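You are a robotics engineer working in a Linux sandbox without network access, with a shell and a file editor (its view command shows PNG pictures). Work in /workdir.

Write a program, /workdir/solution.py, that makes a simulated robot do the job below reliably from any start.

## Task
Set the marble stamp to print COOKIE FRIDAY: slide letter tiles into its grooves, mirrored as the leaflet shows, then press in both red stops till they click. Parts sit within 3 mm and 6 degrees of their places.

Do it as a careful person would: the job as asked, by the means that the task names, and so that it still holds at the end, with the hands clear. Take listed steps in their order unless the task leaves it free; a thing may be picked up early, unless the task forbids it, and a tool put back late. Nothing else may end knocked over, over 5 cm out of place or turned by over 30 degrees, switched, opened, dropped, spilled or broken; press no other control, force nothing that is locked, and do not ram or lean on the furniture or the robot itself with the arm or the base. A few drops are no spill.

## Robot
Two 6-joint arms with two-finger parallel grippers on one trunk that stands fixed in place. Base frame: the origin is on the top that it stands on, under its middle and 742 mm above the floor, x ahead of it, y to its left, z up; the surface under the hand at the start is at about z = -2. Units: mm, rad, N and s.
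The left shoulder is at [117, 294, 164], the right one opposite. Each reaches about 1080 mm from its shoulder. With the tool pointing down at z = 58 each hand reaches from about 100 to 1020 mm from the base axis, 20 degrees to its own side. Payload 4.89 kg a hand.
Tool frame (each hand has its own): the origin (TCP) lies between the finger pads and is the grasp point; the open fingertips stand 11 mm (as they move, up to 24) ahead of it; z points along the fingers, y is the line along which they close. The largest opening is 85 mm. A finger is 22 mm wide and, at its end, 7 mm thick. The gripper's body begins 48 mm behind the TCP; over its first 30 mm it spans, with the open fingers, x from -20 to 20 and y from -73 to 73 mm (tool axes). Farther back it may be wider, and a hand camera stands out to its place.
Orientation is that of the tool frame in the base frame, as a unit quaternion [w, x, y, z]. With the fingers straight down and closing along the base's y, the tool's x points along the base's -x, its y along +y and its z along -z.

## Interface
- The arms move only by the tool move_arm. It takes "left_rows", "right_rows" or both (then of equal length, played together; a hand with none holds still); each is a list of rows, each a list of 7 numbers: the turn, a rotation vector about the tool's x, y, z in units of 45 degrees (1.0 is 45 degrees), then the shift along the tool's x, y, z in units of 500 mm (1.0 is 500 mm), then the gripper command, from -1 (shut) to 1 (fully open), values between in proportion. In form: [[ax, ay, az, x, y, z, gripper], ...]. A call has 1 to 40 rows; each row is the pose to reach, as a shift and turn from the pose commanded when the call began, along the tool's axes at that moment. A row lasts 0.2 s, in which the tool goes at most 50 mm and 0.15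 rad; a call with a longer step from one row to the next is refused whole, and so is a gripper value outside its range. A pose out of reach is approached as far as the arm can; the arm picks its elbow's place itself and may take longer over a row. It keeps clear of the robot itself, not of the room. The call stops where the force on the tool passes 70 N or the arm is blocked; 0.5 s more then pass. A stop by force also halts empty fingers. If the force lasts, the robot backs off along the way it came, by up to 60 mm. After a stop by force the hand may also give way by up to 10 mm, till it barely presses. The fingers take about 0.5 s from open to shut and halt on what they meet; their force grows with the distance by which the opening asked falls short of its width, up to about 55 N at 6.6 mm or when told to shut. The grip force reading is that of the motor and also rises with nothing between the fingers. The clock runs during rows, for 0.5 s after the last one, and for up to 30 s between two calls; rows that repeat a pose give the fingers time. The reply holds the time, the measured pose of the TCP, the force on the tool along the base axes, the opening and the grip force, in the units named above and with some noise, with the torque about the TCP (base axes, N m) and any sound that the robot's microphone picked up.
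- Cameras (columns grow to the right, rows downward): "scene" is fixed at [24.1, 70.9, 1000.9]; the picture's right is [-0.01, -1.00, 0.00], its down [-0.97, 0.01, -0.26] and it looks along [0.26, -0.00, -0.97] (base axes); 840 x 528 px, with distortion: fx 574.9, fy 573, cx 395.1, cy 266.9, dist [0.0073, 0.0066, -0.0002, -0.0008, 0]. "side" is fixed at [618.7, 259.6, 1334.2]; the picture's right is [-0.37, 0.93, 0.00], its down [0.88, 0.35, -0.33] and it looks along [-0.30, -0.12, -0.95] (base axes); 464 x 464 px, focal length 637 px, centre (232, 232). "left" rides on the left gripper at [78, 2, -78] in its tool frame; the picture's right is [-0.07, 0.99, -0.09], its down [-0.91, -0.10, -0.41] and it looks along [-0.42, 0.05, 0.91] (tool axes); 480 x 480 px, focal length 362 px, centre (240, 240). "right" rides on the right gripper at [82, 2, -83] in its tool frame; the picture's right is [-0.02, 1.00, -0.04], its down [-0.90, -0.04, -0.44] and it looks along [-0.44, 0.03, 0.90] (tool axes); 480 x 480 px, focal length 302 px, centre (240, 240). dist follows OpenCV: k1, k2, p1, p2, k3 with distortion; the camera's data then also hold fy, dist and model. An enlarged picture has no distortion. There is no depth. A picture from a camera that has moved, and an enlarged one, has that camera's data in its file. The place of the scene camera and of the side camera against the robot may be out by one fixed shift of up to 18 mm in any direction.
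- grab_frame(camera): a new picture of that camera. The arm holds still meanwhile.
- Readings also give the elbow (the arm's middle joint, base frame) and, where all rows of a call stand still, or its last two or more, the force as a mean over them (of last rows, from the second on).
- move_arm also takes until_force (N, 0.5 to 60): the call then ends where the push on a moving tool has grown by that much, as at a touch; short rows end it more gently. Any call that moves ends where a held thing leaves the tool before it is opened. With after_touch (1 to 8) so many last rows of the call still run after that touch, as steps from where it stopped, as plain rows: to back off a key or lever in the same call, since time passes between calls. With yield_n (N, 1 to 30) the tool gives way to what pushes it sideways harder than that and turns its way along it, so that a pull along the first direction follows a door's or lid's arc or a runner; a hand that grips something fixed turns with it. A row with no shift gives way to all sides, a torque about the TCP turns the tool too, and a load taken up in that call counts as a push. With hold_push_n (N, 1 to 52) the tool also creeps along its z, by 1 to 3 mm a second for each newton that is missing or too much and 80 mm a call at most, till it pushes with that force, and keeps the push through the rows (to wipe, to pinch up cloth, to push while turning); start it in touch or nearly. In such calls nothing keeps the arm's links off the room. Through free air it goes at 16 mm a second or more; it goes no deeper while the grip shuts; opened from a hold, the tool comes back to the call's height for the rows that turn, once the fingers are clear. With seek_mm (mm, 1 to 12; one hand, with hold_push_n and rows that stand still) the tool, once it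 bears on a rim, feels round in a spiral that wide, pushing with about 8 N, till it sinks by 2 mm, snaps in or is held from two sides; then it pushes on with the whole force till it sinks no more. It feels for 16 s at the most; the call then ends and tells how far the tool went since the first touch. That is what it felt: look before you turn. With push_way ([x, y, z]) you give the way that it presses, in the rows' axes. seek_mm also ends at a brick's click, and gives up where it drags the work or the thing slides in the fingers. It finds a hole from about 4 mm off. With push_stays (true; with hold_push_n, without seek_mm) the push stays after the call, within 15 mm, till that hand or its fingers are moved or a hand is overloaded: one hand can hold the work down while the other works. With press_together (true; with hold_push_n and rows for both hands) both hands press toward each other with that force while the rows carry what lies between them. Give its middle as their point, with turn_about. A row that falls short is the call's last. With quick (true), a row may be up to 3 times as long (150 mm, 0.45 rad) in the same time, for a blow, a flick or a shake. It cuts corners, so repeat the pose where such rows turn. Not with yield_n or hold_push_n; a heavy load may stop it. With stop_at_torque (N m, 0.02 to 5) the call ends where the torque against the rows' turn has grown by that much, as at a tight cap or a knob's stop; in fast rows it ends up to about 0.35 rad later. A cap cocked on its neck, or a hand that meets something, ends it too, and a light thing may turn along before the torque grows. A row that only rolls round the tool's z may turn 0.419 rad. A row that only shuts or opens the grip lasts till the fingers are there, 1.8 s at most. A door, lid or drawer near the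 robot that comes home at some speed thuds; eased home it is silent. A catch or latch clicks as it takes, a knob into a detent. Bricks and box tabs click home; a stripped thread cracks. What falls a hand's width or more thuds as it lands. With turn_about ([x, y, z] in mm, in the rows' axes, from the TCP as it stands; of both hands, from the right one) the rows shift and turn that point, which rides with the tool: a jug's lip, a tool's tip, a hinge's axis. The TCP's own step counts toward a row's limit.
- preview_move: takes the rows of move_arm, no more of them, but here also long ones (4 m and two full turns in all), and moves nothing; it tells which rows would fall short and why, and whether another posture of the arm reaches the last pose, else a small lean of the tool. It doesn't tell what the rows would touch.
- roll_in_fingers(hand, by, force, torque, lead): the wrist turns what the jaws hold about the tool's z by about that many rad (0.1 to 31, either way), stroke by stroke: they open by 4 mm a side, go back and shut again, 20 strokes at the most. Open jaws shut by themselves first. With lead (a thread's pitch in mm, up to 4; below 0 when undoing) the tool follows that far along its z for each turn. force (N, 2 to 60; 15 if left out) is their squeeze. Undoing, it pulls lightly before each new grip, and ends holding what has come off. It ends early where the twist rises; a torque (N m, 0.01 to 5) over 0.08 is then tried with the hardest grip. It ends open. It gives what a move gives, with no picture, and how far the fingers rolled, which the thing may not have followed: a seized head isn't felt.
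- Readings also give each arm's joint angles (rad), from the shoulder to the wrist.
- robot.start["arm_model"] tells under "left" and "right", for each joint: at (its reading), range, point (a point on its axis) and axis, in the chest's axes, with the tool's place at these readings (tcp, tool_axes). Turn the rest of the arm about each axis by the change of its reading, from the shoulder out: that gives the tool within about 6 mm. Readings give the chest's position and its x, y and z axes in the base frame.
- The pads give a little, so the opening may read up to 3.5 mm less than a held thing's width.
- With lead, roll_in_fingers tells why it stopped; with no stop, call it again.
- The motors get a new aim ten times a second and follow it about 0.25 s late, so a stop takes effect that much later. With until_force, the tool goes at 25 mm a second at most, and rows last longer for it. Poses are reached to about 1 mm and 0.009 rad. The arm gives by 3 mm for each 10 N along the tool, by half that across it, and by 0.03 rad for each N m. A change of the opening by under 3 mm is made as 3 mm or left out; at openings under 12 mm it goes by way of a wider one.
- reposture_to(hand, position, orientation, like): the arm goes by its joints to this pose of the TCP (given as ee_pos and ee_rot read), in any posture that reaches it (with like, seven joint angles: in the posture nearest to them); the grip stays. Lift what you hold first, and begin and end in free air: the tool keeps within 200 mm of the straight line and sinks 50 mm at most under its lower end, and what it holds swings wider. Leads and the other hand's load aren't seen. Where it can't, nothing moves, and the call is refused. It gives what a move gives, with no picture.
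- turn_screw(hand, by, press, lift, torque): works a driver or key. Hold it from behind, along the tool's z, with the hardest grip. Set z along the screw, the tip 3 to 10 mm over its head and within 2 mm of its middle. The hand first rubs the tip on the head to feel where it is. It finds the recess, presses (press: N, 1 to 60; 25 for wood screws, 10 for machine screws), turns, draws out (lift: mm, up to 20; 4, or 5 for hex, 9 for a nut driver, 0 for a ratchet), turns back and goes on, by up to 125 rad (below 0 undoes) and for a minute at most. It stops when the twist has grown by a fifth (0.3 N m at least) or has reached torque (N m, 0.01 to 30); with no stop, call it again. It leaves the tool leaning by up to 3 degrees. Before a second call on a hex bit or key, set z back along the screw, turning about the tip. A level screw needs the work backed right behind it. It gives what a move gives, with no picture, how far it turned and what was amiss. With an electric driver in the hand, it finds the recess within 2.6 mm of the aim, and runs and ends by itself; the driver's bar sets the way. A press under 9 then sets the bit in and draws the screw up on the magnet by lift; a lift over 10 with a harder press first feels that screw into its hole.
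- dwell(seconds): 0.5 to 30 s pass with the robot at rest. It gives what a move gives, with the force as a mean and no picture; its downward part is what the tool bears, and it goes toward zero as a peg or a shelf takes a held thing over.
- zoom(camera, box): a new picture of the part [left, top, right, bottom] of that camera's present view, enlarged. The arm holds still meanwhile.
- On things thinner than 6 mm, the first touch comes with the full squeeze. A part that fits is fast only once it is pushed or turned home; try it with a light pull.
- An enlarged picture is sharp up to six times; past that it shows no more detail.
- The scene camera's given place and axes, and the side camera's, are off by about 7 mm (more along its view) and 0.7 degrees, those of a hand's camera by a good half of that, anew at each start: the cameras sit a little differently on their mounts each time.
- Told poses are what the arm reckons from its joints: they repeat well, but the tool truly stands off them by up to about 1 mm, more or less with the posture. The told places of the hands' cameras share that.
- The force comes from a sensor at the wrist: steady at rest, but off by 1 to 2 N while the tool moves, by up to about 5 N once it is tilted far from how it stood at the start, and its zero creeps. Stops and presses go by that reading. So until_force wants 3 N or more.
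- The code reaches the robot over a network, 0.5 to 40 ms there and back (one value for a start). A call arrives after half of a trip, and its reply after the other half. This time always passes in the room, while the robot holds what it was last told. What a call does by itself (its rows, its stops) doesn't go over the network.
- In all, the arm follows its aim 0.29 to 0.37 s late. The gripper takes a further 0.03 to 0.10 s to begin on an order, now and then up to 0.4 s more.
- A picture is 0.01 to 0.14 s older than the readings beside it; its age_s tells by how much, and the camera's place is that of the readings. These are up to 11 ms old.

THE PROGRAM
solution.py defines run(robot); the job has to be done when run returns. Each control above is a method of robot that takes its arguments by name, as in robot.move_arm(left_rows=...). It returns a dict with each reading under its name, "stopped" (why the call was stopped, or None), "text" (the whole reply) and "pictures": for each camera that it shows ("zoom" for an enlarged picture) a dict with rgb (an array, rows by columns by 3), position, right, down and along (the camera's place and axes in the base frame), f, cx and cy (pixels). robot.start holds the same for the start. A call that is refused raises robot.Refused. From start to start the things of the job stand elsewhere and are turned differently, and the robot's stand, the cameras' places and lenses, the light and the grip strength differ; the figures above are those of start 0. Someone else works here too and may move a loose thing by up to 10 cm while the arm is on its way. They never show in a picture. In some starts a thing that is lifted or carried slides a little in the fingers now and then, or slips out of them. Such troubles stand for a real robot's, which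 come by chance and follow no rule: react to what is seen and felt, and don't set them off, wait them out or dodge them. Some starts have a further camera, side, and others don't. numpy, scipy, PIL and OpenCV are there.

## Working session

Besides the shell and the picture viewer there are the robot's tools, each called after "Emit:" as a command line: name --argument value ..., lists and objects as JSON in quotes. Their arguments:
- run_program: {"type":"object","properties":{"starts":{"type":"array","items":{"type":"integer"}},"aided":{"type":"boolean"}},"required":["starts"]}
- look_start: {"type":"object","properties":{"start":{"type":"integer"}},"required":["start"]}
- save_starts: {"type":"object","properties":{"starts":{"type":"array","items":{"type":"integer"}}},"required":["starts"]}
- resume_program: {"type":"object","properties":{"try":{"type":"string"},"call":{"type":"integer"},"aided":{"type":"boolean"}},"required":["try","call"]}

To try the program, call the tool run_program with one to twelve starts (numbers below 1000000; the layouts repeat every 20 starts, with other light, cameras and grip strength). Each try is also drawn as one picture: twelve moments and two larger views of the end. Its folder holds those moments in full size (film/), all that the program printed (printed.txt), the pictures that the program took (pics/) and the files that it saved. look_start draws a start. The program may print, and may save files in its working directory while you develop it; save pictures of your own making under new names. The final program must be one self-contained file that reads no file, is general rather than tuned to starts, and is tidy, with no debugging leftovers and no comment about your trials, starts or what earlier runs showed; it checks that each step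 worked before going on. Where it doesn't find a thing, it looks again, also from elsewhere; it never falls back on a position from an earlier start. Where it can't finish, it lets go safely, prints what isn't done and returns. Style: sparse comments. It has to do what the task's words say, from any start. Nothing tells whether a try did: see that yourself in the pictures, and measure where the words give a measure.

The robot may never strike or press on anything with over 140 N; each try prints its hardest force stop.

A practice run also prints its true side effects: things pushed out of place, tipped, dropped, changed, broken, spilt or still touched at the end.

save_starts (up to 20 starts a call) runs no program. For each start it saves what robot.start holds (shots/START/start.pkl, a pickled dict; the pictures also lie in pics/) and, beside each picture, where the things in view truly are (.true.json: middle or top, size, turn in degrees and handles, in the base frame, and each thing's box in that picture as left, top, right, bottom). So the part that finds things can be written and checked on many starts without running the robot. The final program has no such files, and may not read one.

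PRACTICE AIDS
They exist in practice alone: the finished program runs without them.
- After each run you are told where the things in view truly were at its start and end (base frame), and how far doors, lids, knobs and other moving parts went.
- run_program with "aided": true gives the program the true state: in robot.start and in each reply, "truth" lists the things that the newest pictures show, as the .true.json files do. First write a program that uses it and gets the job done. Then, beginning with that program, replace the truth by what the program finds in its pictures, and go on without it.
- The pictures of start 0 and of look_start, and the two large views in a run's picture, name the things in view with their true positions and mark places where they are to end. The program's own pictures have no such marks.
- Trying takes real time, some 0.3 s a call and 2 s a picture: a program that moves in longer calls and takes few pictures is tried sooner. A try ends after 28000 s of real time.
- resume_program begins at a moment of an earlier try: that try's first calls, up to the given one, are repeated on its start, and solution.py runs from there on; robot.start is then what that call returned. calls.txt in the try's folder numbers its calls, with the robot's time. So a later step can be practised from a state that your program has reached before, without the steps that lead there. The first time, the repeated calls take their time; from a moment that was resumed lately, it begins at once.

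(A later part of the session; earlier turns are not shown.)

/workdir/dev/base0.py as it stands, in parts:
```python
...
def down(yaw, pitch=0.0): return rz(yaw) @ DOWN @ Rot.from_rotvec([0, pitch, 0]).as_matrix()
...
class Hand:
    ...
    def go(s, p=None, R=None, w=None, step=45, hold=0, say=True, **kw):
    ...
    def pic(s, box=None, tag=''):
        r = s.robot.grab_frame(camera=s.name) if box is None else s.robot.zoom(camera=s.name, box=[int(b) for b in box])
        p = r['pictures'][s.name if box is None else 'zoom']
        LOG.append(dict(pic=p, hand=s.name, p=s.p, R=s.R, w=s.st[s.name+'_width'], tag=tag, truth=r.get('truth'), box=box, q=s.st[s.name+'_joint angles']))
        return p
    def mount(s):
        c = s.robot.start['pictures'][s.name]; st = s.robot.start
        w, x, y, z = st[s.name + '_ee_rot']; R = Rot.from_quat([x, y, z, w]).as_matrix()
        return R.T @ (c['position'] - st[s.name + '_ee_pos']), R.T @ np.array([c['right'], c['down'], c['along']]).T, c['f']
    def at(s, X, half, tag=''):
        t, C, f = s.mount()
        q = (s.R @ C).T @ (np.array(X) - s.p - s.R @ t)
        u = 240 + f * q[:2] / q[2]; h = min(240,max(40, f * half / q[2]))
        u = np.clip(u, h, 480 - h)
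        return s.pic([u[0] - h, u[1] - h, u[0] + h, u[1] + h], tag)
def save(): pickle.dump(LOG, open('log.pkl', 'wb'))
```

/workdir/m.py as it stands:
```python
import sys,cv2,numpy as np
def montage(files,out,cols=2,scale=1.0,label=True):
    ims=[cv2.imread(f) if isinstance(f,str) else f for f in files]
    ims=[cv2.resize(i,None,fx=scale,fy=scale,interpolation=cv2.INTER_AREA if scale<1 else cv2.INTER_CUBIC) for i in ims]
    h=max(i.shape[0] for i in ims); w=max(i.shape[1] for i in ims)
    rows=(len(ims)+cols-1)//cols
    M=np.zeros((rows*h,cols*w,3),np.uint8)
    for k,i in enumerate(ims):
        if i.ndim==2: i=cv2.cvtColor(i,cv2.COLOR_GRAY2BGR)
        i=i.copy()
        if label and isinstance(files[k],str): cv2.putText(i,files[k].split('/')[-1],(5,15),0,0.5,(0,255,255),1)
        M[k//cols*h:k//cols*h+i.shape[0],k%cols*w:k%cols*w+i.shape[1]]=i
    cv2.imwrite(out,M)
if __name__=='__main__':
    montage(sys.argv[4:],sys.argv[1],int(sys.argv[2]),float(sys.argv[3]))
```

View /workdir/v/a.png

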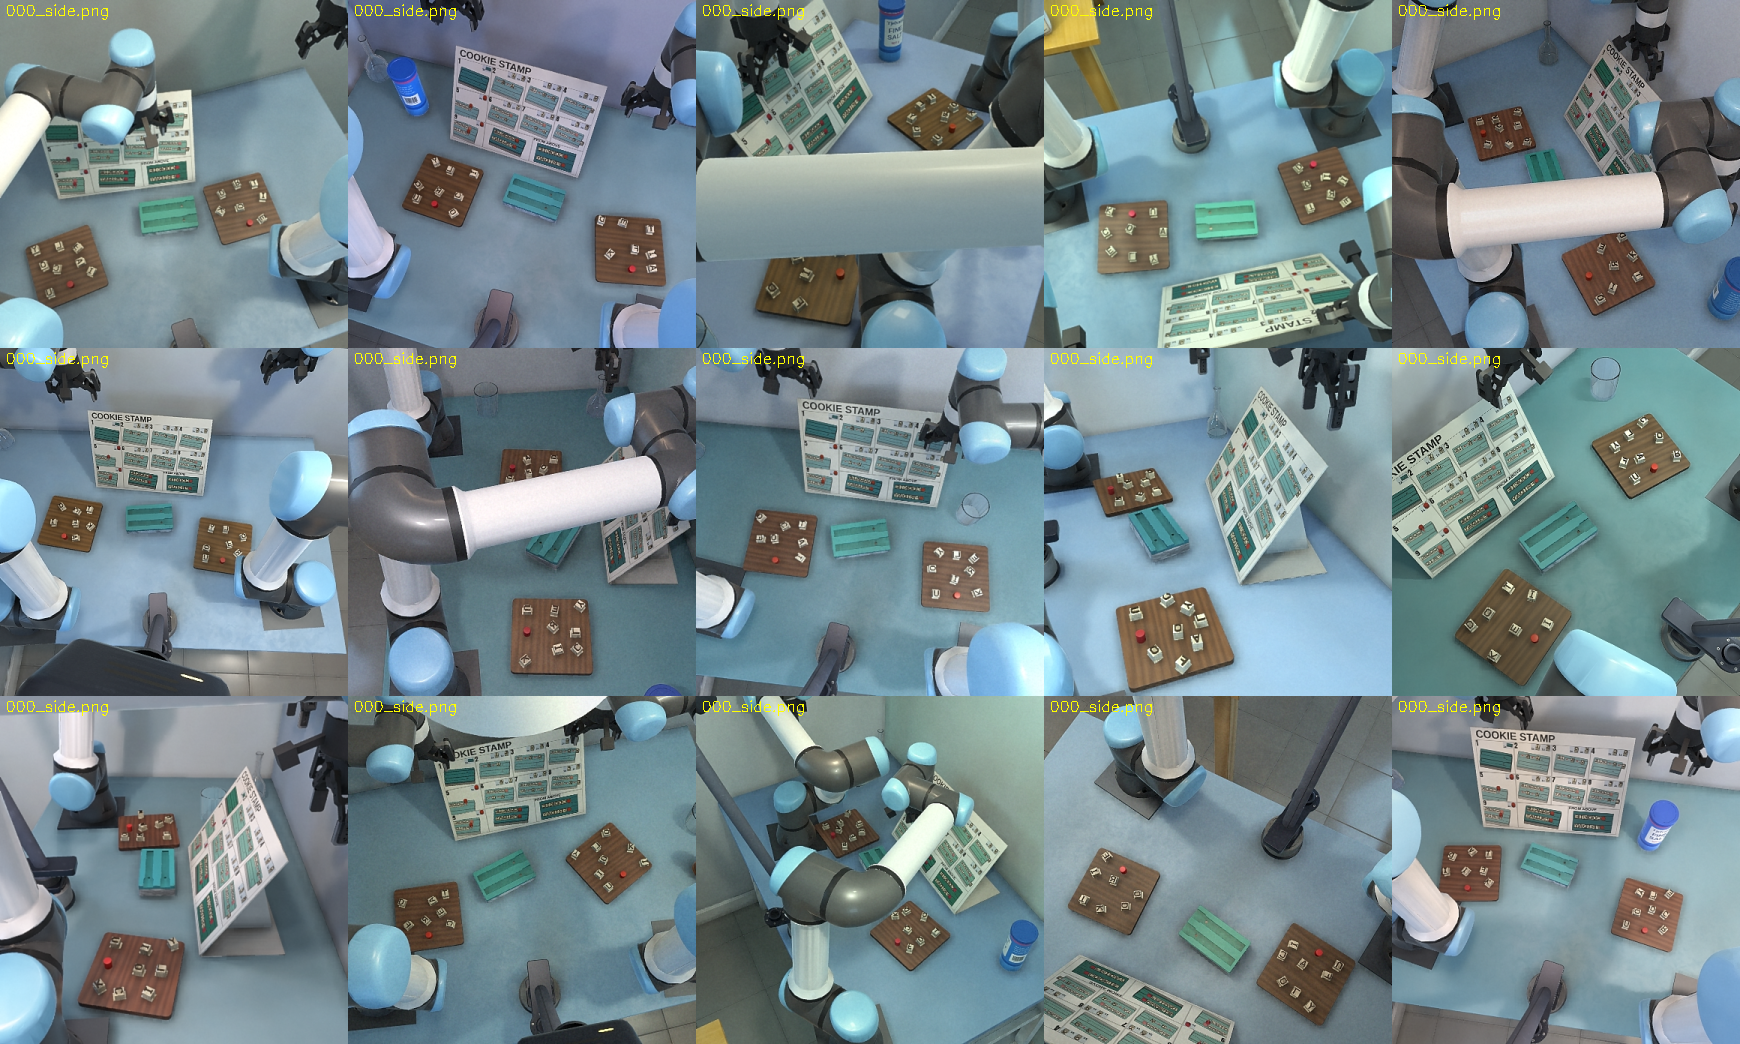

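```bash
cd /workdir; cat dev/base0.py > solution.py; cat >> solution.py <<'E'
def scan(robot, H, pts, R, tag):
    rows = []
    for p in pts:
        d = H.cR.T @ (np.array(p) - H.cp); r = Rot.from_matrix(H.cR.T @ R).as_rotvec()
        rows.append([float(x) for x in [*(r / (np.pi / 4)), *(d / 500), H.g]])
    try: print(tag, robot.preview_move(**{H.name + '_rows': rows})['text'][:230])
    except robot.Refused as e: print('refused', e)
def run(robot):
    st = dict(robot.start)
    L, R = Hand(robot, 'left', st), Hand(robot, 'right', st)
    T = [t for t in robot.start['truth'] if 'tile' in t['name'] or 'stop' in t['name']]
    T += [dict(name='letter l tile', centre=[295, -212, 21], yaw=-99), dict(name='letter u tile', centre=[197, -142, 21], yaw=-99), dict(name='letter t tile', centre=[340, 249, 21], yaw=-99)]
    R.go([558, -52, 330], say=False); L.go([444, 286, 470], w=30, say=False)
    R.go([340, -100, 300], w=30, say=False); R.go([300, -150, 100], say=False)
    for yaw in (0, 1.5, -1.5, 2.8):
        scan(robot, R, [[60 + d * 0.7071, -420 + d * 0.7071, 40] for d in range(330, 130, -10)], down(yaw), f'own {yaw}')
    seen = set()
    def over(H, t, yaw, z=85):
        m, C, f = H.mount(); c = np.array(t['centre'], float)
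        p = c - down(yaw) @ m; p[2] = z
        H.go(p, down(yaw), hold=1, say=False); H.at(c, 17, 'over ' + t['name'])
    R.go([300, 150, 100], down(0.5), say=False)
    for t in T:
        if t['centre'][1] > 0 and t['name'] not in seen: seen.add(t['name']); over(R, t, 0.5)
    c = np.array([330, 310, 21.])
    for yaw in (0.5, -0.5, -1.5, 1.5, 2.5, 3.5):
        R.go(c + [0, 0, 60], down(yaw), w=85, hold=1); R.at(c, 20, 'ring e')
    R.go([300, 100, 100], down(1.5), say=False)
    R.go([300, -100, 150], down(0), say=False)
    R.go([444, -286, 470], w=30, say=False)
    L.go([330, 150, 200], say=False); L.go([300, -100, 100], down(-0.5), say=False)
    for t in T:
        if t['centre'][1] < 0 and t['name'] not in seen and t['centre'][0] > 190: seen.add(t['name']); over(L, t, -1.5)
    c = np.array([266, -146, 21.])
    for yaw in (-0.5, 0.5, 1.5, -1.5, -2.5, -3.5):
        L.go(c + [0, 0, 60], down(yaw), w=85, hold=1); L.at(c, 20, 'ring a')
    L.go([280, -100, 100], down(-1.5), w=30, say=False)
    for yaw in (0, -1.5, -3):
        scan(robot, L, [[x, -250, 40] for x in range(300, 90, -10)], down(yaw), f'opp {yaw}')
        scan(robot, L, [[x, -366, 40] for x in range(300, 90, -10)], down(yaw), f'opp2 {yaw}')
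    scan(robot, L, [[277, y, 40] for y in range(-380, -520, -10)], down(-1.5), 'far')
    L.go([300, 150, 400], down(0), w=85, say=False)
    L.go([450, 150, 450], down(0, -1.7)); L.pic(tag='lamp')
    L.go([450, 50, 450], down(0, -2.0)); L.pic(tag='lamp')
    L.go([450, 150, 550], down(0, -2.0)); L.pic(tag='lamp')
    save()
E
```

```text
(no output)
```

Emit:
run_program --starts '[0]' --aided true

```text
start 0: the program ran to its end; ended at 90 s after 81 calls; force stops 0; side effects: none; picture: runs/004_start0/film.png
truly, at the start (base frame, mm): letter e tile middle [330.0, 310.0, 21.0], turned -54.0 degrees; letter i tile middle [157.0, -238.0, 21.0], turned -11.0 degrees; letter k tile middle [276.0, 277.0, 21.0], turned -33.0 degrees; letter o tile middle [292.0, 324.0, 21.0], turned -6.0 degrees; letter o tile middle [223.0, 278.0, 21.0], turned 172.0 degrees; letter c tile middle [280.0, -274.0, 21.0], turned 71.0 degrees; letter y tile middle [308.0, -139.0, 21.0], turned -47.0 degrees; letter a tile middle [266.0, -146.0, 21.0], turned 105.0 degrees; letter d tile middle [366.0, 335.0, 21.0], turned 178.0 degrees; letter i tile middle [216.0, -272.0, 21.0], turned 104.0 degrees; letter r tile middle [291.0, 368.0, 21.0], turned -44.0 degrees; letter f tile middle [244.0, -216.0, 21.0], turned -131.0 degrees; red stop middle [241.0, 318.0, 18.0], turned -83.0 degrees; red stop middle [189.0, -195.0, 18.0], turned -103.0 degrees; cookie stamp leaflet middle [592.0, 115.0, 124.0], turned -108.0 degrees; tumbler middle [454.0, -179.0, 44.0], turned 32.0 degrees
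truly, at the end (base frame, mm): letter e tile middle [330.0, 310.0, 21.0], turned -54.0 degrees; letter i tile middle [157.0, -238.0, 21.0], turned -11.0 degrees; letter k tile middle [276.0, 277.0, 21.0], turned -33.0 degrees; letter o tile middle [292.0, 324.0, 21.0], turned -6.0 degrees; letter o tile middle [223.0, 278.0, 21.0], turned 172.0 degrees; letter c tile middle [280.0, -274.0, 21.0], turned 71.0 degrees; letter y tile middle [308.0, -139.0, 21.0], turned -47.0 degrees; letter a tile middle [266.0, -146.0, 21.0], turned 105.0 degrees; letter d tile middle [366.0, 335.0, 21.0], turned 178.0 degrees; letter i tile middle [216.0, -272.0, 21.0], turned 104.0 degrees; letter r tile middle [291.0, 368.0, 21.0], turned -44.0 degrees; letter f tile middle [244.0, -216.0, 21.0], turned -131.0 degrees; red stop middle [241.0, 318.0, 18.0], turned -83.0 degrees; red stop middle [189.0, -195.0, 18.0], turned -103.0 degrees
err [ 0.4  1.2 -0.5] [ 0.0014 -0.0024  0.0008] F [-0.6, -0.6, 0.6] w 85.3 0.1 None []
left t 64.3 to [ 266. -146.   81.] err [ 0.1  0.4 -0.9] [ 0.0039  0.001  -0.0047] F [-0.6, -0.3, 0.2] w 85.3 0.1 None []
left t 66.8 to [ 266. -146.   81.] err [ 0.2  0.5 -0.6] [ 0.0043  0.0013 -0.0014] F [0.1, -0.1, 0.6] w 85.3 0.1 None []
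left t 72.1 to [ 266. -146.   81.] err [ 0.1  0.7 -0.5] [-0.0014 -0.0015 -0.0029] F [0.0, 0.4, 0.1] w 85.3 0.2 None []
left t 74.6 to [ 266. -146.   81.] err [ 0.   0.8 -0.9] [ 0.0006 -0.0019  0.0013] F [-0.2, -0.1, 0.3] w 85.3 0.1 None []
left t 77.0 to [ 266. -146.   81.] err [ 0.   0.8 -0.4] [-0.0004 -0.002   0.0005] F [-0.2, -0.4, 0.2] w 85.3 0.1 None []
opp 0 left hand would fall short: row 8, 9, 10, 11, 12, 13, 14, 15, 16, 17, 18, 19, 20, 21 (row 8: the arm would meet the other arm; short by 9.0 mm and 0.0 rad; no clear posture reaches the last pose from here)
opp2 0 left hand would fall short: row 9, 10, 11, 12, 13, 14, 15, 16, 17, 18, 19, 20, 21 (row 9: the arm would meet the other arm; short by 12.0 mm and 0.0 rad; no clear posture reaches the last pose from here)
opp -1.5 left hand would fall short: row 12, 13, 14, 15, 16, 17, 18, 19, 20, 21 (row 12: the arm would meet the other arm; short by 6.0 mm and 0.0 rad; no clear posture reaches the last pose from here)
opp2 -1.5 left hand would fall short: row 13, 14, 15, 16, 17, 18, 19, 20, 21 (row 13: the arm would meet the robot's body; short by 12.0 mm and 0.0 rad; no clear posture reaches the last pose from here)
opp -3 left hand would fall short: row 12, 13, 14, 15, 16, 17, 18, 19, 20, 21 (row 12: the arm would meet the other arm; short by 6.0 mm and 0.0 rad; no clear posture reaches the last pose from here)
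opp2 -3 left hand would fall short: row 13, 14, 15, 16, 17, 18, 19, 20, 21 (row 13: the arm would meet the other arm; short by 11.0 mm and 0.0 rad; no clear posture reaches the last pose from here)
far left hand would fall short: row 11, 12, 13, 14 (row 11: the arm is stretched; short by 12.0 mm and 0.0 rad; no clear posture reaches the last pose from here; it does with the tool turned by [-0.524, -0.035, 0.0] rad about the base
left t 87.0 to [450. 150. 450.] err [-0.6  0.6  0. ] [ 0.003   0.0032 -0.0026] F [0.8, -0.8, 2.9] w 85.3 0.1 None []
left t 88.5 to [450.  50. 450.] err [ 0.1  0.2 -0.9] [ 0.0017  0.0017 -0.0011] F [1.6, -0.7, 3.1] w 85.3 0.0 None []
left t 90.0 to [450. 150. 550.] err [-0.4 -0.2 -0.9] [ 0.0017 -0.0011 -0.0011] F [1.0, -1.5, 2.6] w 85.3 0.1 None []
```

```bash
cd /workdir; grep own runs/004_start0/printed.txt | cut -c1-170; cat > dev/rect.py <<'E'
import pickle,cv2,numpy as np,sys
sys.path.insert(0,'.')
from m import montage
def proj(p,X):
    d=np.asarray(X)-p['position']; z=d@p['along']
    return np.stack([p['cx']+p['f']*(d@p['right'])/z,p['cy']+p['f']*(d@p['down'])/z],-1)
def rect(p,c,yaw,half,res):
    n=int(2*half*res); a=(np.arange(n)+.5)/res-half
    u,v=np.meshgrid(a,-a); cs,sn=np.cos(yaw),np.sin(yaw)
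    X=np.stack([c[0]+cs*u-sn*v,c[1]+sn*u+cs*v,u*0+c[2]],-1)
    q=(proj(p,X)-.5).astype(np.float32)
    return cv2.remap(p['rgb'],q[...,0],q[...,1],cv2.INTER_LINEAR)[:,:,::-1]
if __name__=='__main__':
    L=pickle.load(open('runs/004_start0/log.pkl','rb'))
    ims=[]
    for e in L:
        if e['tag'].startswith('over'):
            n=e['tag'][5:]
            t=[t for t in e['truth'] if t['name']==n]
            if not t: print('none',n,[(t['name'],t['centre']) for t in e['truth'] if ' t ' in t['name']]); ims.append(e['pic']['rgb'][:,:,::-1][::1,::1][60:420,60:420]); continue
            t=min(t,key=lambda t:np.linalg.norm(np.array(t['centre'][:2])-e['pic']['position'][:2]))
            print(n,t['centre'],t['yaw'])
            ims.append(rect(e['pic'],[*t['centre'][:2],31],np.radians(t['yaw']),18,10))
    ims+= [cv2.resize(e['pic']['rgb'][::-1,::-1,::-1],(360,360)) for e in L if e['tag']=='lamp']
    montage(ims,'v/a.png',5)
E
python3 dev/rect.py
```

```text
own 0 right hand would fall short: row 11, 12, 13, 14, 15, 16, 17, 18, 19, 20 (row 11: the arm would meet the robot's body; short by 9.0 mm and 0.0 rad; no clear posture 
own 1.5 right hand would fall short: row 11, 12, 13, 14, 15, 16, 17, 18, 19, 20 (row 11: the arm would meet the robot's body; short by 9.0 mm and 0.0 rad; no clear postur
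own -1.5 right hand would fall short: row 11, 12, 13, 14, 15, 16, 17, 18, 19, 20 (row 11: the arm would meet the robot's body; short by 9.0 mm and 0.0 rad; no clear postu
own 2.8 right hand would fall short: row 11, 12, 13, 14, 15, 16, 17, 18, 19, 20 (row 11: the arm would meet the robot's body; short by 9.0 mm and 0.0 rad; no clear postur
letter e tile [330.0, 310.0, 21.0] -54.0
letter k tile [276.0, 277.0, 21.0] -33.0
letter o tile [292.0, 324.0, 21.0] -6.0
letter d tile [366.0, 335.0, 21.0] 178.0
letter r tile [291.0, 368.0, 21.0] -44.0
red stop [241.0, 318.0, 18.0] -83.0
letter t tile [337.0, 245.0, 21.0] -101.0
letter c tile [280.0, -274.0, 21.0] 71.0
letter y tile [308.0, -139.0, 21.0] -47.0
letter a tile [266.0, -146.0, 21.0] 105.0
letter i tile [216.0, -272.0, 21.0] 104.0
letter f tile [244.0, -216.0, 21.0] -131.0
letter l tile [295.0, -212.0, 21.0] -99.0
letter u tile [197.0, -142.0, 21.0] -99.0
```

View /workdir/v/a.png

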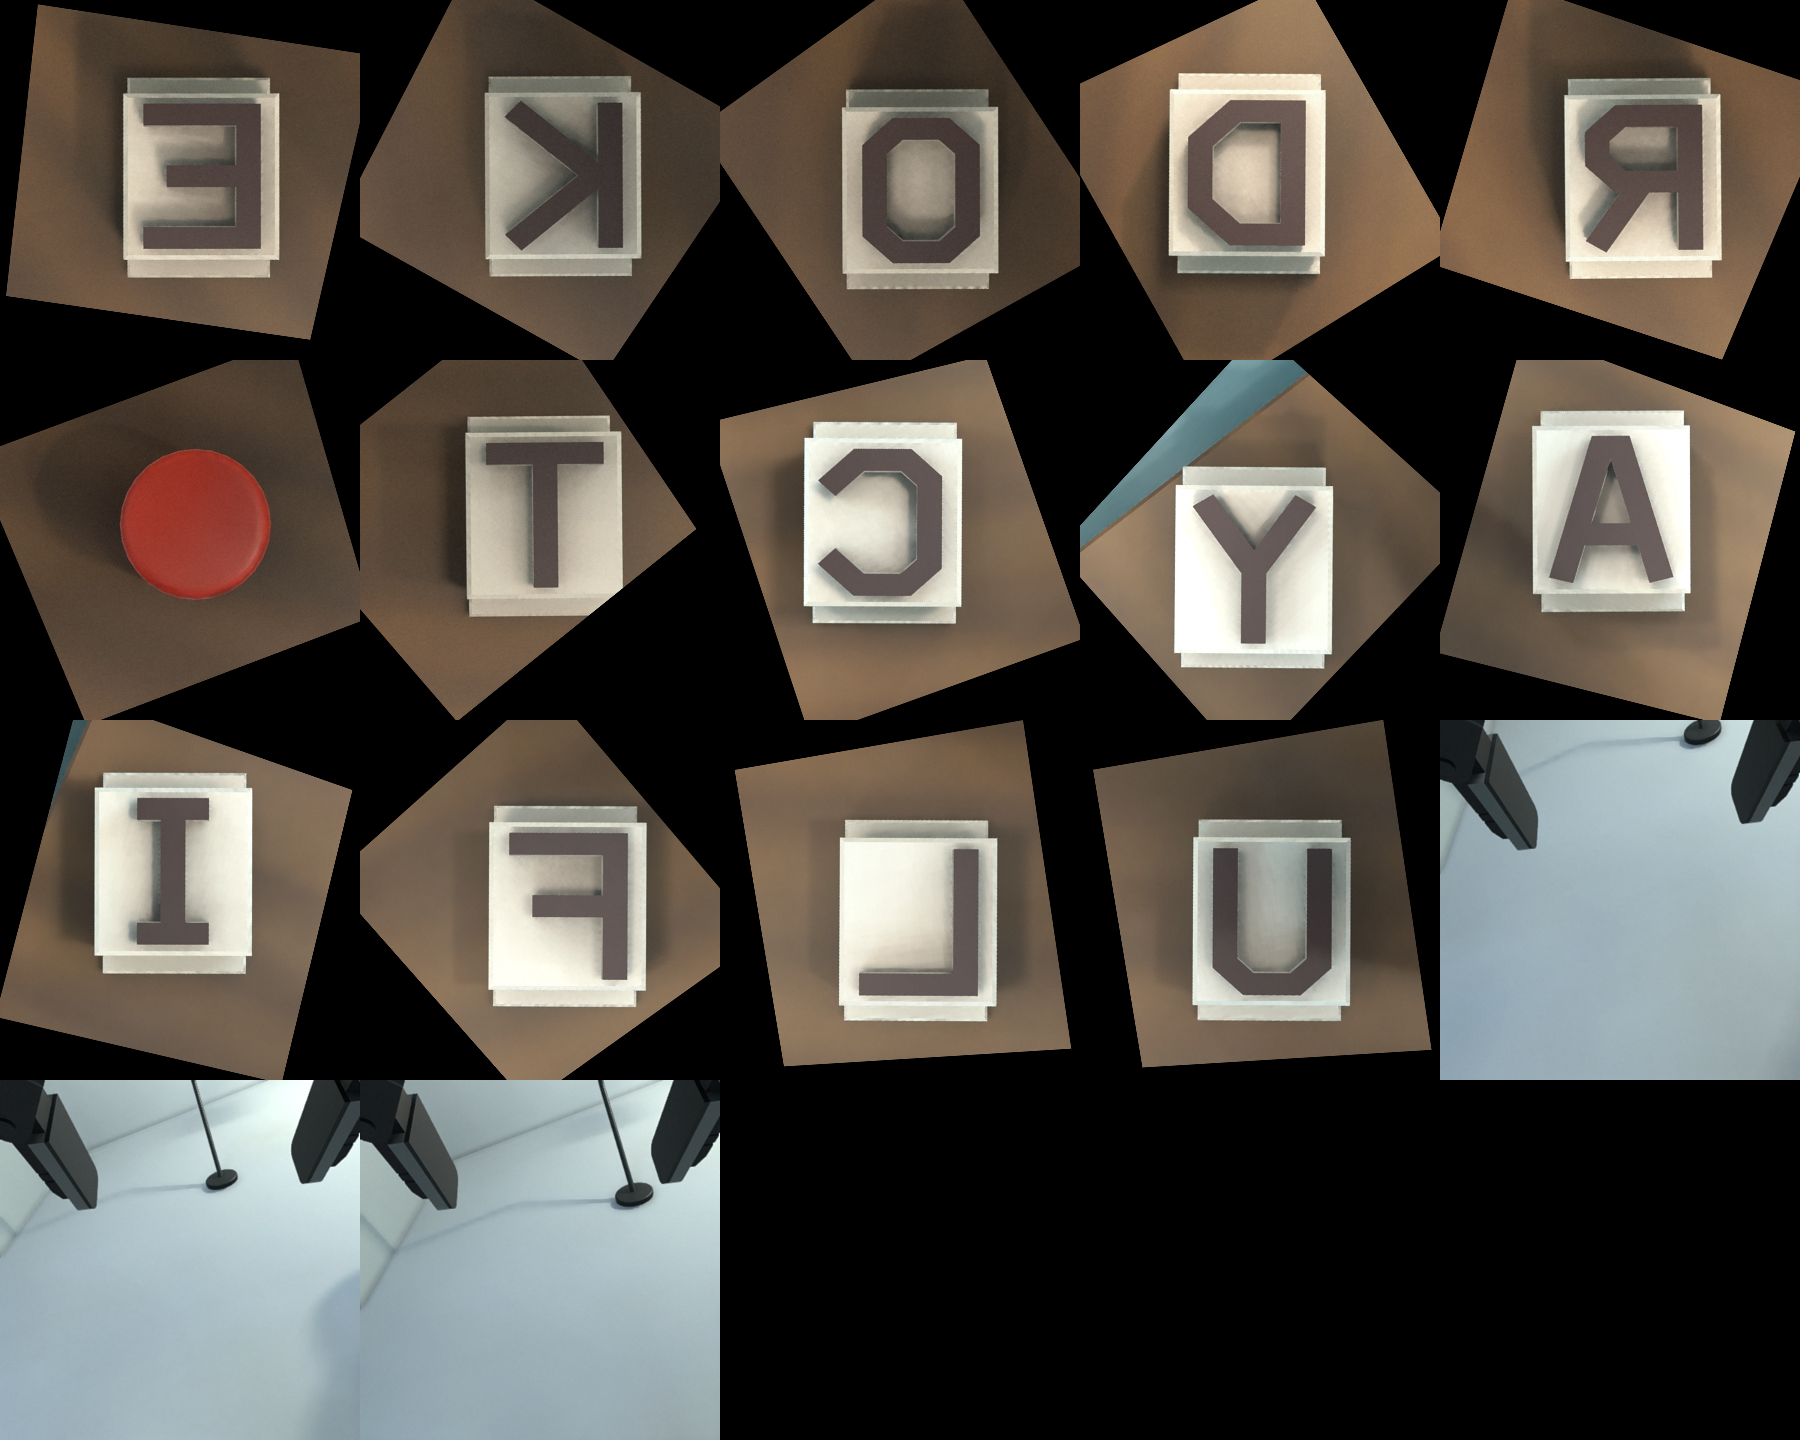

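```bash
cd /workdir; cat > dev/r2.py <<'E'
import sys; sys.path.insert(0,'dev')
from rect import *
L=pickle.load(open('runs/003_start0/log.pkl','rb'))
ims=[]
for k in (8,2):
    im=rect(L[k]['pic'],[341,56,34],np.radians(-95),90,8)[320:1120].copy()
    im=cv2.convertScaleAbs(im,alpha=1.6)
    for x in range(-80,90,10): cv2.line(im,(720+x*8,0),(720+x*8,12),(0,0,255)); cv2.putText(im,str(x),(705+x*8,25),0,.4,(0,0,255))
    ims.append(im)
montage(ims,'v/a.png',1,0.8)
E
python3 dev/r2.py
```

```text
(no output)
```

View /workdir/v/a.png

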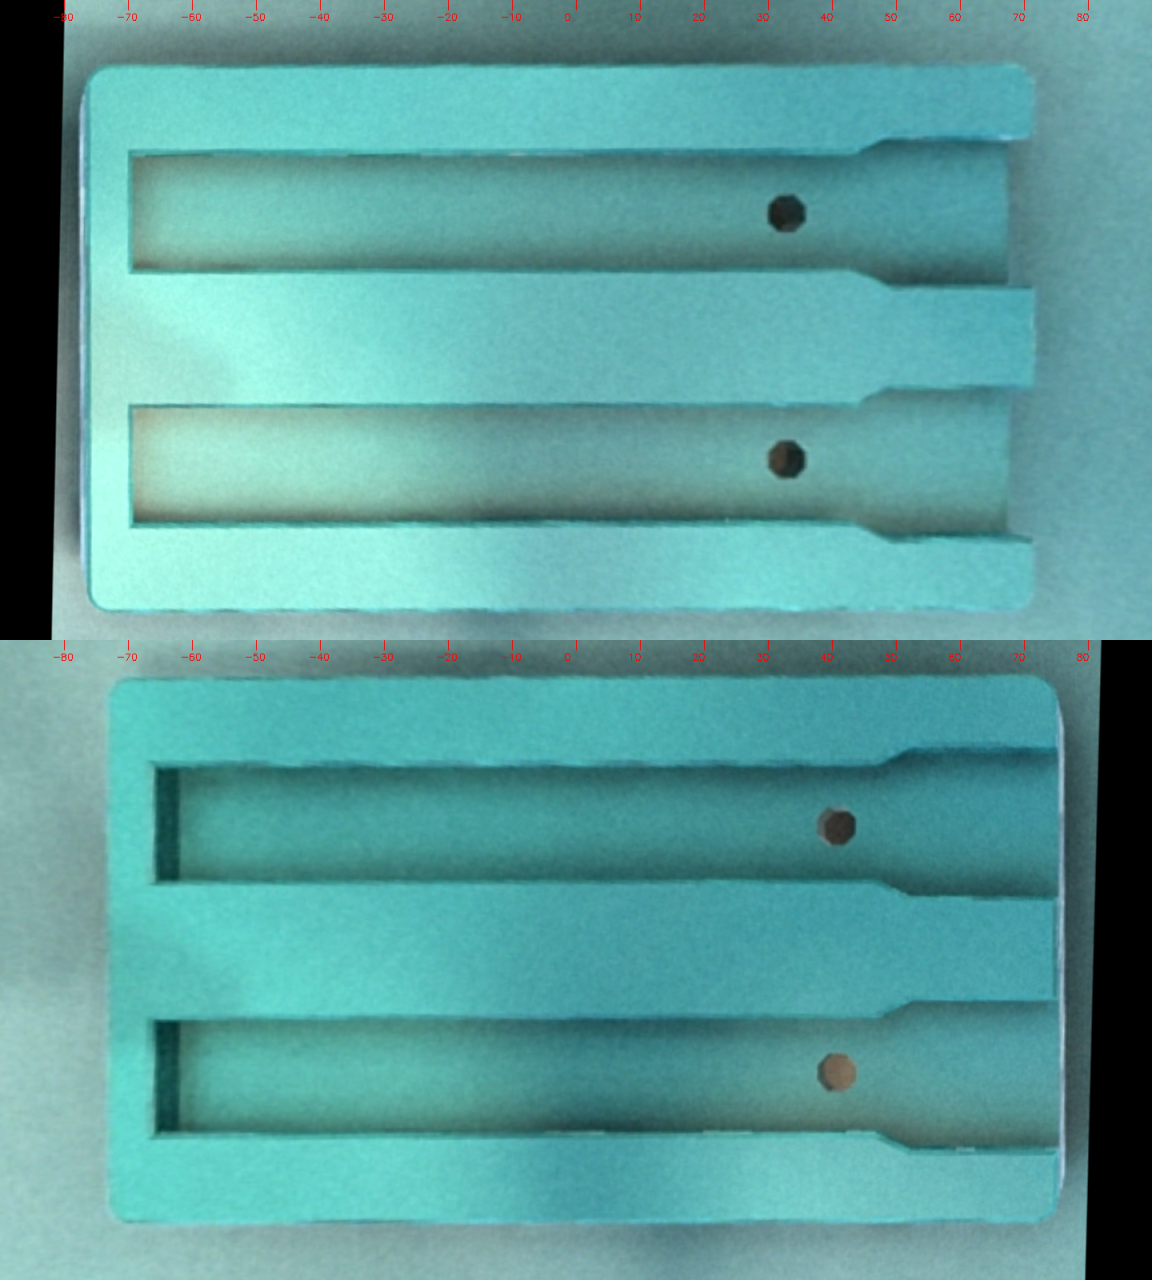

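Emit:
save_starts --starts '[20,33,53,35,23,31]'

```text
shots/20: start.pkl, pics/000_scene.true.json, pics/000_right.true.json, pics/000_left.true.json, pics/000_side.true.json
shots/33: start.pkl, pics/000_scene.true.json, pics/000_right.true.json, pics/000_left.true.json, pics/000_side.true.json
shots/53: start.pkl, pics/000_scene.true.json, pics/000_right.true.json, pics/000_left.true.json, pics/000_side.true.json
shots/35: start.pkl, pics/000_scene.true.json, pics/000_right.true.json, pics/000_left.true.json, pics/000_side.true.json
shots/23: start.pkl, pics/000_scene.true.json, pics/000_right.true.json, pics/000_left.true.json, pics/000_side.true.json
shots/31: start.pkl, pics/000_scene.true.json, pics/000_right.true.json, pics/000_left.true.json, pics/000_side.true.json
```

```bash
cd /workdir; python3 -c "
import pickle,json,numpy as np
for i in (0,20,13,33,53,35,3,23,11,31):
    t={}
    for c in ('scene','side','left','right'):
        try:
            for x in json.load(open(f'shots/{i}/pics/000_{c}.true.json'))['things']: t[(x['name'],tuple(x['centre']))]=x
        except: pass
    t=list(t.values())
    print(i,' '.join('%s(%d,%d)'%(x['name'][7] if 'tile' in x['name'] else 'S',*x['centre'][:2]) for x in sorted(t,key=lambda x:x['centre'][1]) if 'tile' in x['name'] or 'stop' in x['name']))
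    print('     ',[(x['name'][:8],x['centre'][:2],x['size'],x['yaw']) for x in t if not('tile' in x['name'] or 'stop' in x['name'])])
"
cat > dev/fitdim.py <<'E'
import sys,pickle,numpy as np,cv2
sys.path.insert(0,'.')
from m import montage
from scipy.optimize import least_squares
from scipy.spatial.transform import Rotation as Rot
def rz(a): return Rot.from_rotvec([0,0,a]).as_matrix()
def cam(p,fix):
    R=np.column_stack([p['right'],p['down'],p['along']])
    return p['position']+R@fix[:3],R@Rot.from_rotvec(fix[3:6]).as_matrix(),p['f']*(1+fix[6]),np.array([p['cx'],p['cy']])-.5
def proj(c,X):
    q=(X-c[0])@c[1]; return c[3]+c[2]*q[...,:2]/q[...,2:]
def search(img,u,n,r):
    s=np.arange(-r-1,r+2,1.0); t=np.stack([-n[:,1],n[:,0]],1)
    prof=0
    for k in (-2,-1,0,1,2):
        q=(u[:,None]+s[None,:,None]*n[:,None]+k*t[:,None]).astype(np.float32)
        prof=prof+cv2.remap(img,q[...,0],q[...,1],cv2.INTER_LINEAR)/5
    g=np.linalg.norm(prof[:,2:]-prof[:,:-2],axis=2); s=s[1:-1]
    k=(g*np.exp(-.5*(s/r)**2))[:,1:-1].argmax(1)+1; i=np.arange(len(u))
    a,b,c=g[i,k-1],g[i,k],g[i,k+1]
    off=np.clip(.5*(a-c)/np.minimum(a-2*b+c,-1e-6),-1,1)
    ok=(u>r+4).all(1)&(u<476-r).all(1)
    return u+(s[k]+off)[:,None]*n,b*ok
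def hidden(P,eye,lo,hi):
    d=eye-P; d=np.where(abs(d)<1e-9,1e-9,d); a=(np.array(lo)+.05-P)/d; b=(np.array(hi)-.05-P)/d
    t0=np.minimum(a,b).max(1); t1=np.maximum(a,b).min(1); return (t1>np.maximum(t0,0))
def bundle(views,edges,dims,free,pose,radii,fix=None,usef=False,thr=8):
    names=[k for k in dims if k in free]
    x=np.r_[np.zeros(7) if fix is None else fix,pose,[dims[k] for k in names]]; x0=x.copy()
    def un(x): return x[:7],x[7:10],rz(x[10]),{**dims,**dict(zip(names,x[11:]))}
    for r in radii:
        fix,t,R,D=un(x); obs=[]
        for v in views:
            c=cam(v,fix); eye=(c[0]-t)@R
            A,B,vis=edges(D,eye)
            idx=[];lam=[]
            for i in range(len(A)):
                m=int(np.clip(np.linalg.norm(proj(c,A[i]@R.T+t)-proj(c,B[i]@R.T+t))/5,2,60)); idx+=[i]*m; lam+=list((np.arange(m)+1)/(m+1))
            idx=np.array(idx);lam=np.array(lam)[:,None]
            P=A[idx]*(1-lam)+B[idx]*lam; k=vis(P); idx,lam,P=idx[k],lam[k],P[k]
            u=proj(c,P@R.T+t); d=proj(c,(P+.001*(B-A)[idx])@R.T+t)-u; d/=np.linalg.norm(d,axis=1)[:,None]; n=np.stack([-d[:,1],d[:,0]],1)
            pxmm=c[2]/np.linalg.norm(eye)
            img=cv2.GaussianBlur(v['rgb'].astype(np.float32),(0,0),.8)
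            f,w=search(img,u,n,max(3,int(r*pxmm))); k=w>thr
            obs.append((v,eye,idx[k],lam[k],f[k],n[k],pxmm))
        def res(x,split=False):
            fix,t,R,D=un(x); o=[]
            for v,eye,idx,lam,f,n,pxmm in obs:
                A,B,_=edges(D,eye); P=A[idx]*(1-lam)+B[idx]*lam
                o.append(((proj(cam(v,fix),P@R.T+t)-f)*n).sum(1)/pxmm)
            if split: return o
            return np.concatenate(o+[fix[:3]/4*.3,fix[3:6]/.007*.3,[fix[6]*(1 if usef else 1e3)]])
        x=least_squares(res,x,loss='cauchy',f_scale=max(r/4,.08),x_scale=np.r_[1,1,1,.01,.01,.01,.01,1,1,1,.02,np.ones(len(names))],max_nfev=15).x
    fix,t,R,D=un(x)
    print('fix',fix.round(4),'pose',t.round(2),np.degrees(x[10]).round(2),{k:round(float(D[k]),2) for k in names},[float(np.median(abs(o)).round(3)) for o in res(x,True)])
    ims=[]
    for v,eye,idx,lam,f,n,pxmm in obs:
        A,B,_=edges(D,eye); P=A[idx]*(1-lam)+B[idx]*lam; im=v['rgb'][:,:,::-1].copy()
        for q in proj(cam(v,fix),P@R.T+t): cv2.circle(im,tuple(np.round(q).astype(int)),1,(0,0,255),-1)
        ims.append(im)
    return x,D,ims
def prism(poly,z0,z1,eye,mode):
    A=[];B=[];poly=np.array(poly,float);m=len(poly)
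    d=np.roll(poly,-1,0)-poly; front=((eye[:2]-poly)*np.stack([d[:,1],-d[:,0]],1)).sum(1)>0
    for i in range(m):
        zs={'sil':[z0 if front[i] else z1],'back':[] if front[i] else [z1],'top':[z1]}[mode]
        for z in zs: A.append([*poly[i],z]);B.append([*poly[(i+1)%m],z])
        if mode=='back' and front[i]!=front[i-1]: A.append([*poly[i],z0]);B.append([*poly[i],z1])
    return A,B
def box(x,y): return [(x,-y),(x,y),(-x,y),(-x,-y)]
TD=dict(bx=8,by=8.5,zb=18,fx=8.15,fy=11.3,ft=1.7,zt=20,lx=5.9,ly=7.25,sx=2.5,sy=2.2,mx=3.6)
def tile_edges(D,eye):
    g=type('o',(),D); A=[];B=[]
    E=[(g.lx,-g.ly),(g.lx,g.ly),(-g.lx,g.ly),(-g.lx,g.ly-g.sy),(g.lx-g.sx,g.ly-g.sy),(g.lx-g.sx,g.sy/2),(-g.mx,g.sy/2),(-g.mx,-g.sy/2),(g.lx-g.sx,-g.sy/2),(g.lx-g.sx,g.sy-g.ly),(-g.lx,g.sy-g.ly),(-g.lx,-g.ly)]
    for a,b in (prism(E,g.zb,g.zt,eye,'sil'),prism(box(g.bx,g.by),g.ft+5,g.zb,eye,'back'),prism(box(g.fx,g.fy),0,g.ft,eye,'sil')): A+=a;B+=b
    return np.array(A),np.array(B),lambda P:~hidden(P,eye,(-g.bx,-g.by,g.ft),(g.bx,g.by,g.zb))
SD=dict(L=74.5,W=42.8,gy=19.9,gw=9,mw=11.8,x0=-68,x1=46,x2=50.5,hx=37.5,hr=2.9,d=5)
def stamp_edges(D,eye):
    g=type('o',(),D); A=[];B=[]
    def add(a,b,z=0,back=True):
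        d=np.subtract(b,a)
        if back and (eye[:2]-a)@[d[1],-d[0]]>0: return
        A.append([*a,z]);B.append([*b,z])
    add((-g.L+5,-g.W),(g.L-5,-g.W));add((g.L-5,g.W),(-g.L+5,g.W));add((-g.L,g.W-5),(-g.L,-g.W+5));add((g.L,-7),(g.L,7))
    for y in (-g.gy,g.gy):
        p=[(g.L,y-g.mw),(g.x2,y-g.mw),(g.x1,y-g.gw),(g.x0,y-g.gw),(g.x0,y+g.gw),(g.x1,y+g.gw),(g.x2,y+g.mw),(g.L,y+g.mw)]
        for i in range(7): add(p[i],p[i+1],back=i not in (1,5))
        add((g.L,y-g.mw+2),(g.L,y+g.mw-2),-g.d,False)
        if eye[0]>-40: add((g.x0,y-g.gw+2),(g.x0,y+g.gw-2),-g.d,False)
        h=[(g.hx+g.hr/np.cos(np.pi/8)*np.cos(a),y+g.hr/np.cos(np.pi/8)*np.sin(a)) for a in np.arange(9)*np.pi/4]
        for i in range(8): add(h[i],h[i+1],-g.d,False)
    return np.array(A),np.array(B),lambda P:np.ones(len(P),bool)
if __name__=='__main__':
    L=pickle.load(open('runs/004_start0/log.pkl','rb'))
    V=[e['pic'] for e in L if e['tag'] in ('ring e','over letter e tile')]
    x,D,ims=bundle(V,tile_edges,TD,[],[330,310,11,np.radians(-54)],[5,4,3,2,1.5,1,.7])
    x,D,ims=bundle(V,tile_edges,TD,TD,x[7:11],[1,.6,.4,.4],x[:7])
    x2,D,_=bundle(V,tile_edges,D,TD,x[7:11],[.6,.4,.4],x[:7],True)
    L=pickle.load(open('runs/003_start0/log.pkl','rb'))
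    V=[e['pic'] for e in L if e['tag']=='stamp' and e['box'] is not None]
    y,D,im2=bundle(V,stamp_edges,SD,[],[341,56,34,np.radians(-95)],[3,2,1.5],x[:7],thr=4)
    y,D,im2=bundle(V,stamp_edges,SD,SD,y[7:11],[2,1.5,1,.7,.5],y[:7],thr=4)
    y2,D,_=bundle(V,stamp_edges,D,SD,y[7:11],[.7,.5],y[:7],True,thr=4)
    montage(ims[:4]+im2[:8],'v/a.png',4,0.8)
E
time python3 dev/fitdim.py
```

```text
0 c(280,-274) i(216,-272) i(157,-238) f(244,-216) S(189,-195) a(266,-146) y(308,-139) k(276,277) o(223,278) e(330,310) S(241,318) o(292,324) d(366,335) r(291,368)
      [('cookie s', [592.0, 115.0], [398.0, 183.0, 251.0], -108.0), ('marble c', [341.0, 56.0], [153.0, 88.0, 36.0], -95.0)]
20 c(280,-274) i(216,-272) i(157,-238) f(244,-216) S(189,-195) a(266,-146) y(308,-139) k(276,277) o(223,278) e(330,310) S(241,318) o(292,324) d(366,335) r(291,368)
      [('cookie s', [592.0, 115.0], [398.0, 183.0, 251.0], -108.0), ('marble c', [341.0, 56.0], [153.0, 88.0, 36.0], -95.0)]
13 f(305,-184) o(347,-168) S(275,-151) c(321,-116) o(393,-84) k(301,-53) d(342,-47) r(221,300) e(262,333) i(303,351) S(193,366) a(221,387) i(236,422) y(279,467)
      [('cookie s', [553.0, 135.0], [428.0, 196.0, 270.0], -79.0), ('marble c', [316.0, 161.0], [166.0, 96.0, 39.0], -82.0)]
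33 f(305,-184) o(347,-168) S(275,-151) c(321,-116) o(393,-84) k(301,-53) d(342,-47) r(221,300) e(262,333) i(303,351) S(193,366) a(221,387) i(236,422) y(279,467)
      [('cookie s', [553.0, 135.0], [428.0, 196.0, 270.0], -79.0), ('marble c', [316.0, 161.0], [166.0, 96.0, 39.0], -82.0)]
53 f(305,-184) o(347,-168) S(275,-151) c(321,-116) o(393,-84) k(301,-53) d(342,-47) r(221,300) e(262,333) i(303,351) S(193,366) a(221,387) i(236,422) y(279,467)
      [('cookie s', [553.0, 135.0], [428.0, 196.0, 270.0], -79.0), ('marble c', [316.0, 161.0], [166.0, 96.0, 39.0], -82.0)]
35 c(256,-336) a(219,-321) r(175,-295) o(238,-277) S(184,-253) y(316,-226) i(265,-204) f(262,232) e(209,234) o(299,262) k(246,278) S(205,295) d(326,310) i(253,326)
      [('cookie s', [516.0, -29.0], [400.0, 183.0, 253.0], -111.0), ('bud vase', [680.0, 461.0], [70.0, 70.0, 151.0], -52.0)]
3 i(221,-295) o(155,-286) k(101,-271) r(166,-240) S(136,-205) y(246,-200) c(220,-160) a(310,213) e(257,231) S(235,278) o(334,279) i(297,305) d(344,359) f(281,365)
      [('cookie s', [505.0, -64.0], [426.0, 195.0, 269.0], -96.0), ('tumbler', [421.0, 507.0], [80.0, 78.0, 92.0], 39.0)]
23 i(221,-295) o(155,-286) k(101,-271) r(166,-240) S(136,-205) y(246,-200) c(220,-160) a(310,213) e(257,231) S(235,278) o(334,279) i(297,305) d(344,359) f(281,365)
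      [('bud vase', [575.0, 533.0], [71.0, 71.0, 140.0], -135.0), ('tumbler', [380.0, 545.0], [80.0, 78.0, 92.0], -44.0)]
11 i(232,-289) c(177,-286) k(139,-268) o(213,-235) S(152,-215) i(227,-184) y(283,-173) r(214,234) o(169,238) S(181,286) a(221,289) f(271,303) d(301,329) e(215,365)
      [('cookie s', [434.0, -1.0], [393.0, 180.0, 248.0], -92.0), ('tumbler', [442.0, 359.0], [80.0, 78.0, 92.0], -127.0)]
31 i(232,-289) c(177,-286) k(139,-268) o(213,-235) S(152,-215) i(227,-184) y(283,-173) r(214,234) o(169,238) S(181,286) a(221,289) f(271,303) d(301,329) e(215,365)
      [('cookie s', [434.0, -1.0], [393.0, 180.0, 248.0], -92.0), ('bud vase', [609.0, 494.0], [72.0, 72.0, 159.0], -46.0)]
fix [ 7.634200e+00  7.158570e+01 -1.354711e+02  3.710000e-02  3.100000e-03
  7.400000e-03  0.000000e+00] pose [329.86 309.95 155.79] -54.15 {} [0.085, 0.259, 0.357, 0.212, 0.271, 0.196, 0.095]
fix [ 5.31660e+00  2.99935e+01 -6.46587e+01 -8.70000e-03 -1.20000e-03
  0.00000e+00 -1.45000e-02] pose [329.56 309.94  79.57] -54.03 {'bx': 8.28, 'by': 8.8, 'zb': 16.2, 'fx': 8.3, 'fy': 11.59, 'ft': 2.47, 'zt': 19.64, 'lx': 6.09, 'ly': 7.51, 'sx': 2.5, 'sy': 2.16, 'mx': 3.66} [0.01, 0.038, 0.11, 0.125, 0.097, 0.17, 0.042]
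fix [ 5.31460e+00  2.99932e+01 -6.46486e+01 -8.70000e-03 -1.20000e-03
  0.00000e+00 -1.45000e-02] pose [329.56 309.94  79.54] -54.03 {'bx': 8.28, 'by': 8.8, 'zb': 16.2, 'fx': 8.3, 'fy': 11.59, 'ft': 2.49, 'zt': 19.65, 'lx': 6.09, 'ly': 7.51, 'sx': 2.5, 'sy': 2.16, 'mx': 3.66} [0.01, 0.041, 0.109, 0.119, 0.097, 0.17, 0.039]
fix [ 1.50350e+01  2.62533e+01 -4.53936e+01  1.25000e-02 -3.93000e-02
 -3.50000e-02 -0.00000e+00] pose [340.    56.95  16.37] -93.86 {} [0.557, 0.178, 0.201, 0.376, 0.313, 0.139, 0.141, 0.7]
fix [ 12.2226  22.3279 -23.3542   0.03    -0.0322  -0.024    0.    ] pose [339.96  56.84   1.84] -94.15 {'L': 72.97, 'W': 40.51, 'gy': 19.38, 'gw': 9.04, 'mw': 12.54, 'x0': -66.72, 'x1': 47.5, 'x2': 58.22, 'hx': 36.22, 'hr': 3.78, 'd': 7.18} [0.603, 0.097, 0.201, 0.036, 0.115, 0.174, 0.126, 0.367]
fix [ 1.27938e+01  2.15071e+01 -2.57988e+01  2.70000e-02 -3.43000e-02
 -2.42000e-02  1.05000e-02] pose [339.99  56.95   1.69] -94.14 {'L': 73.09, 'W': 40.52, 'gy': 19.38, 'gw': 9.07, 'mw': 12.59, 'x0': -66.59, 'x1': 47.86, 'x2': 59.11, 'hx': 36.47, 'hr': 3.68, 'd': 7.92} [0.694, 0.102, 0.216, 0.031, 0.109, 0.209, 0.087, 0.448]
real	0m7.573s
user	0m14.077s
sys	0m0.110s
```

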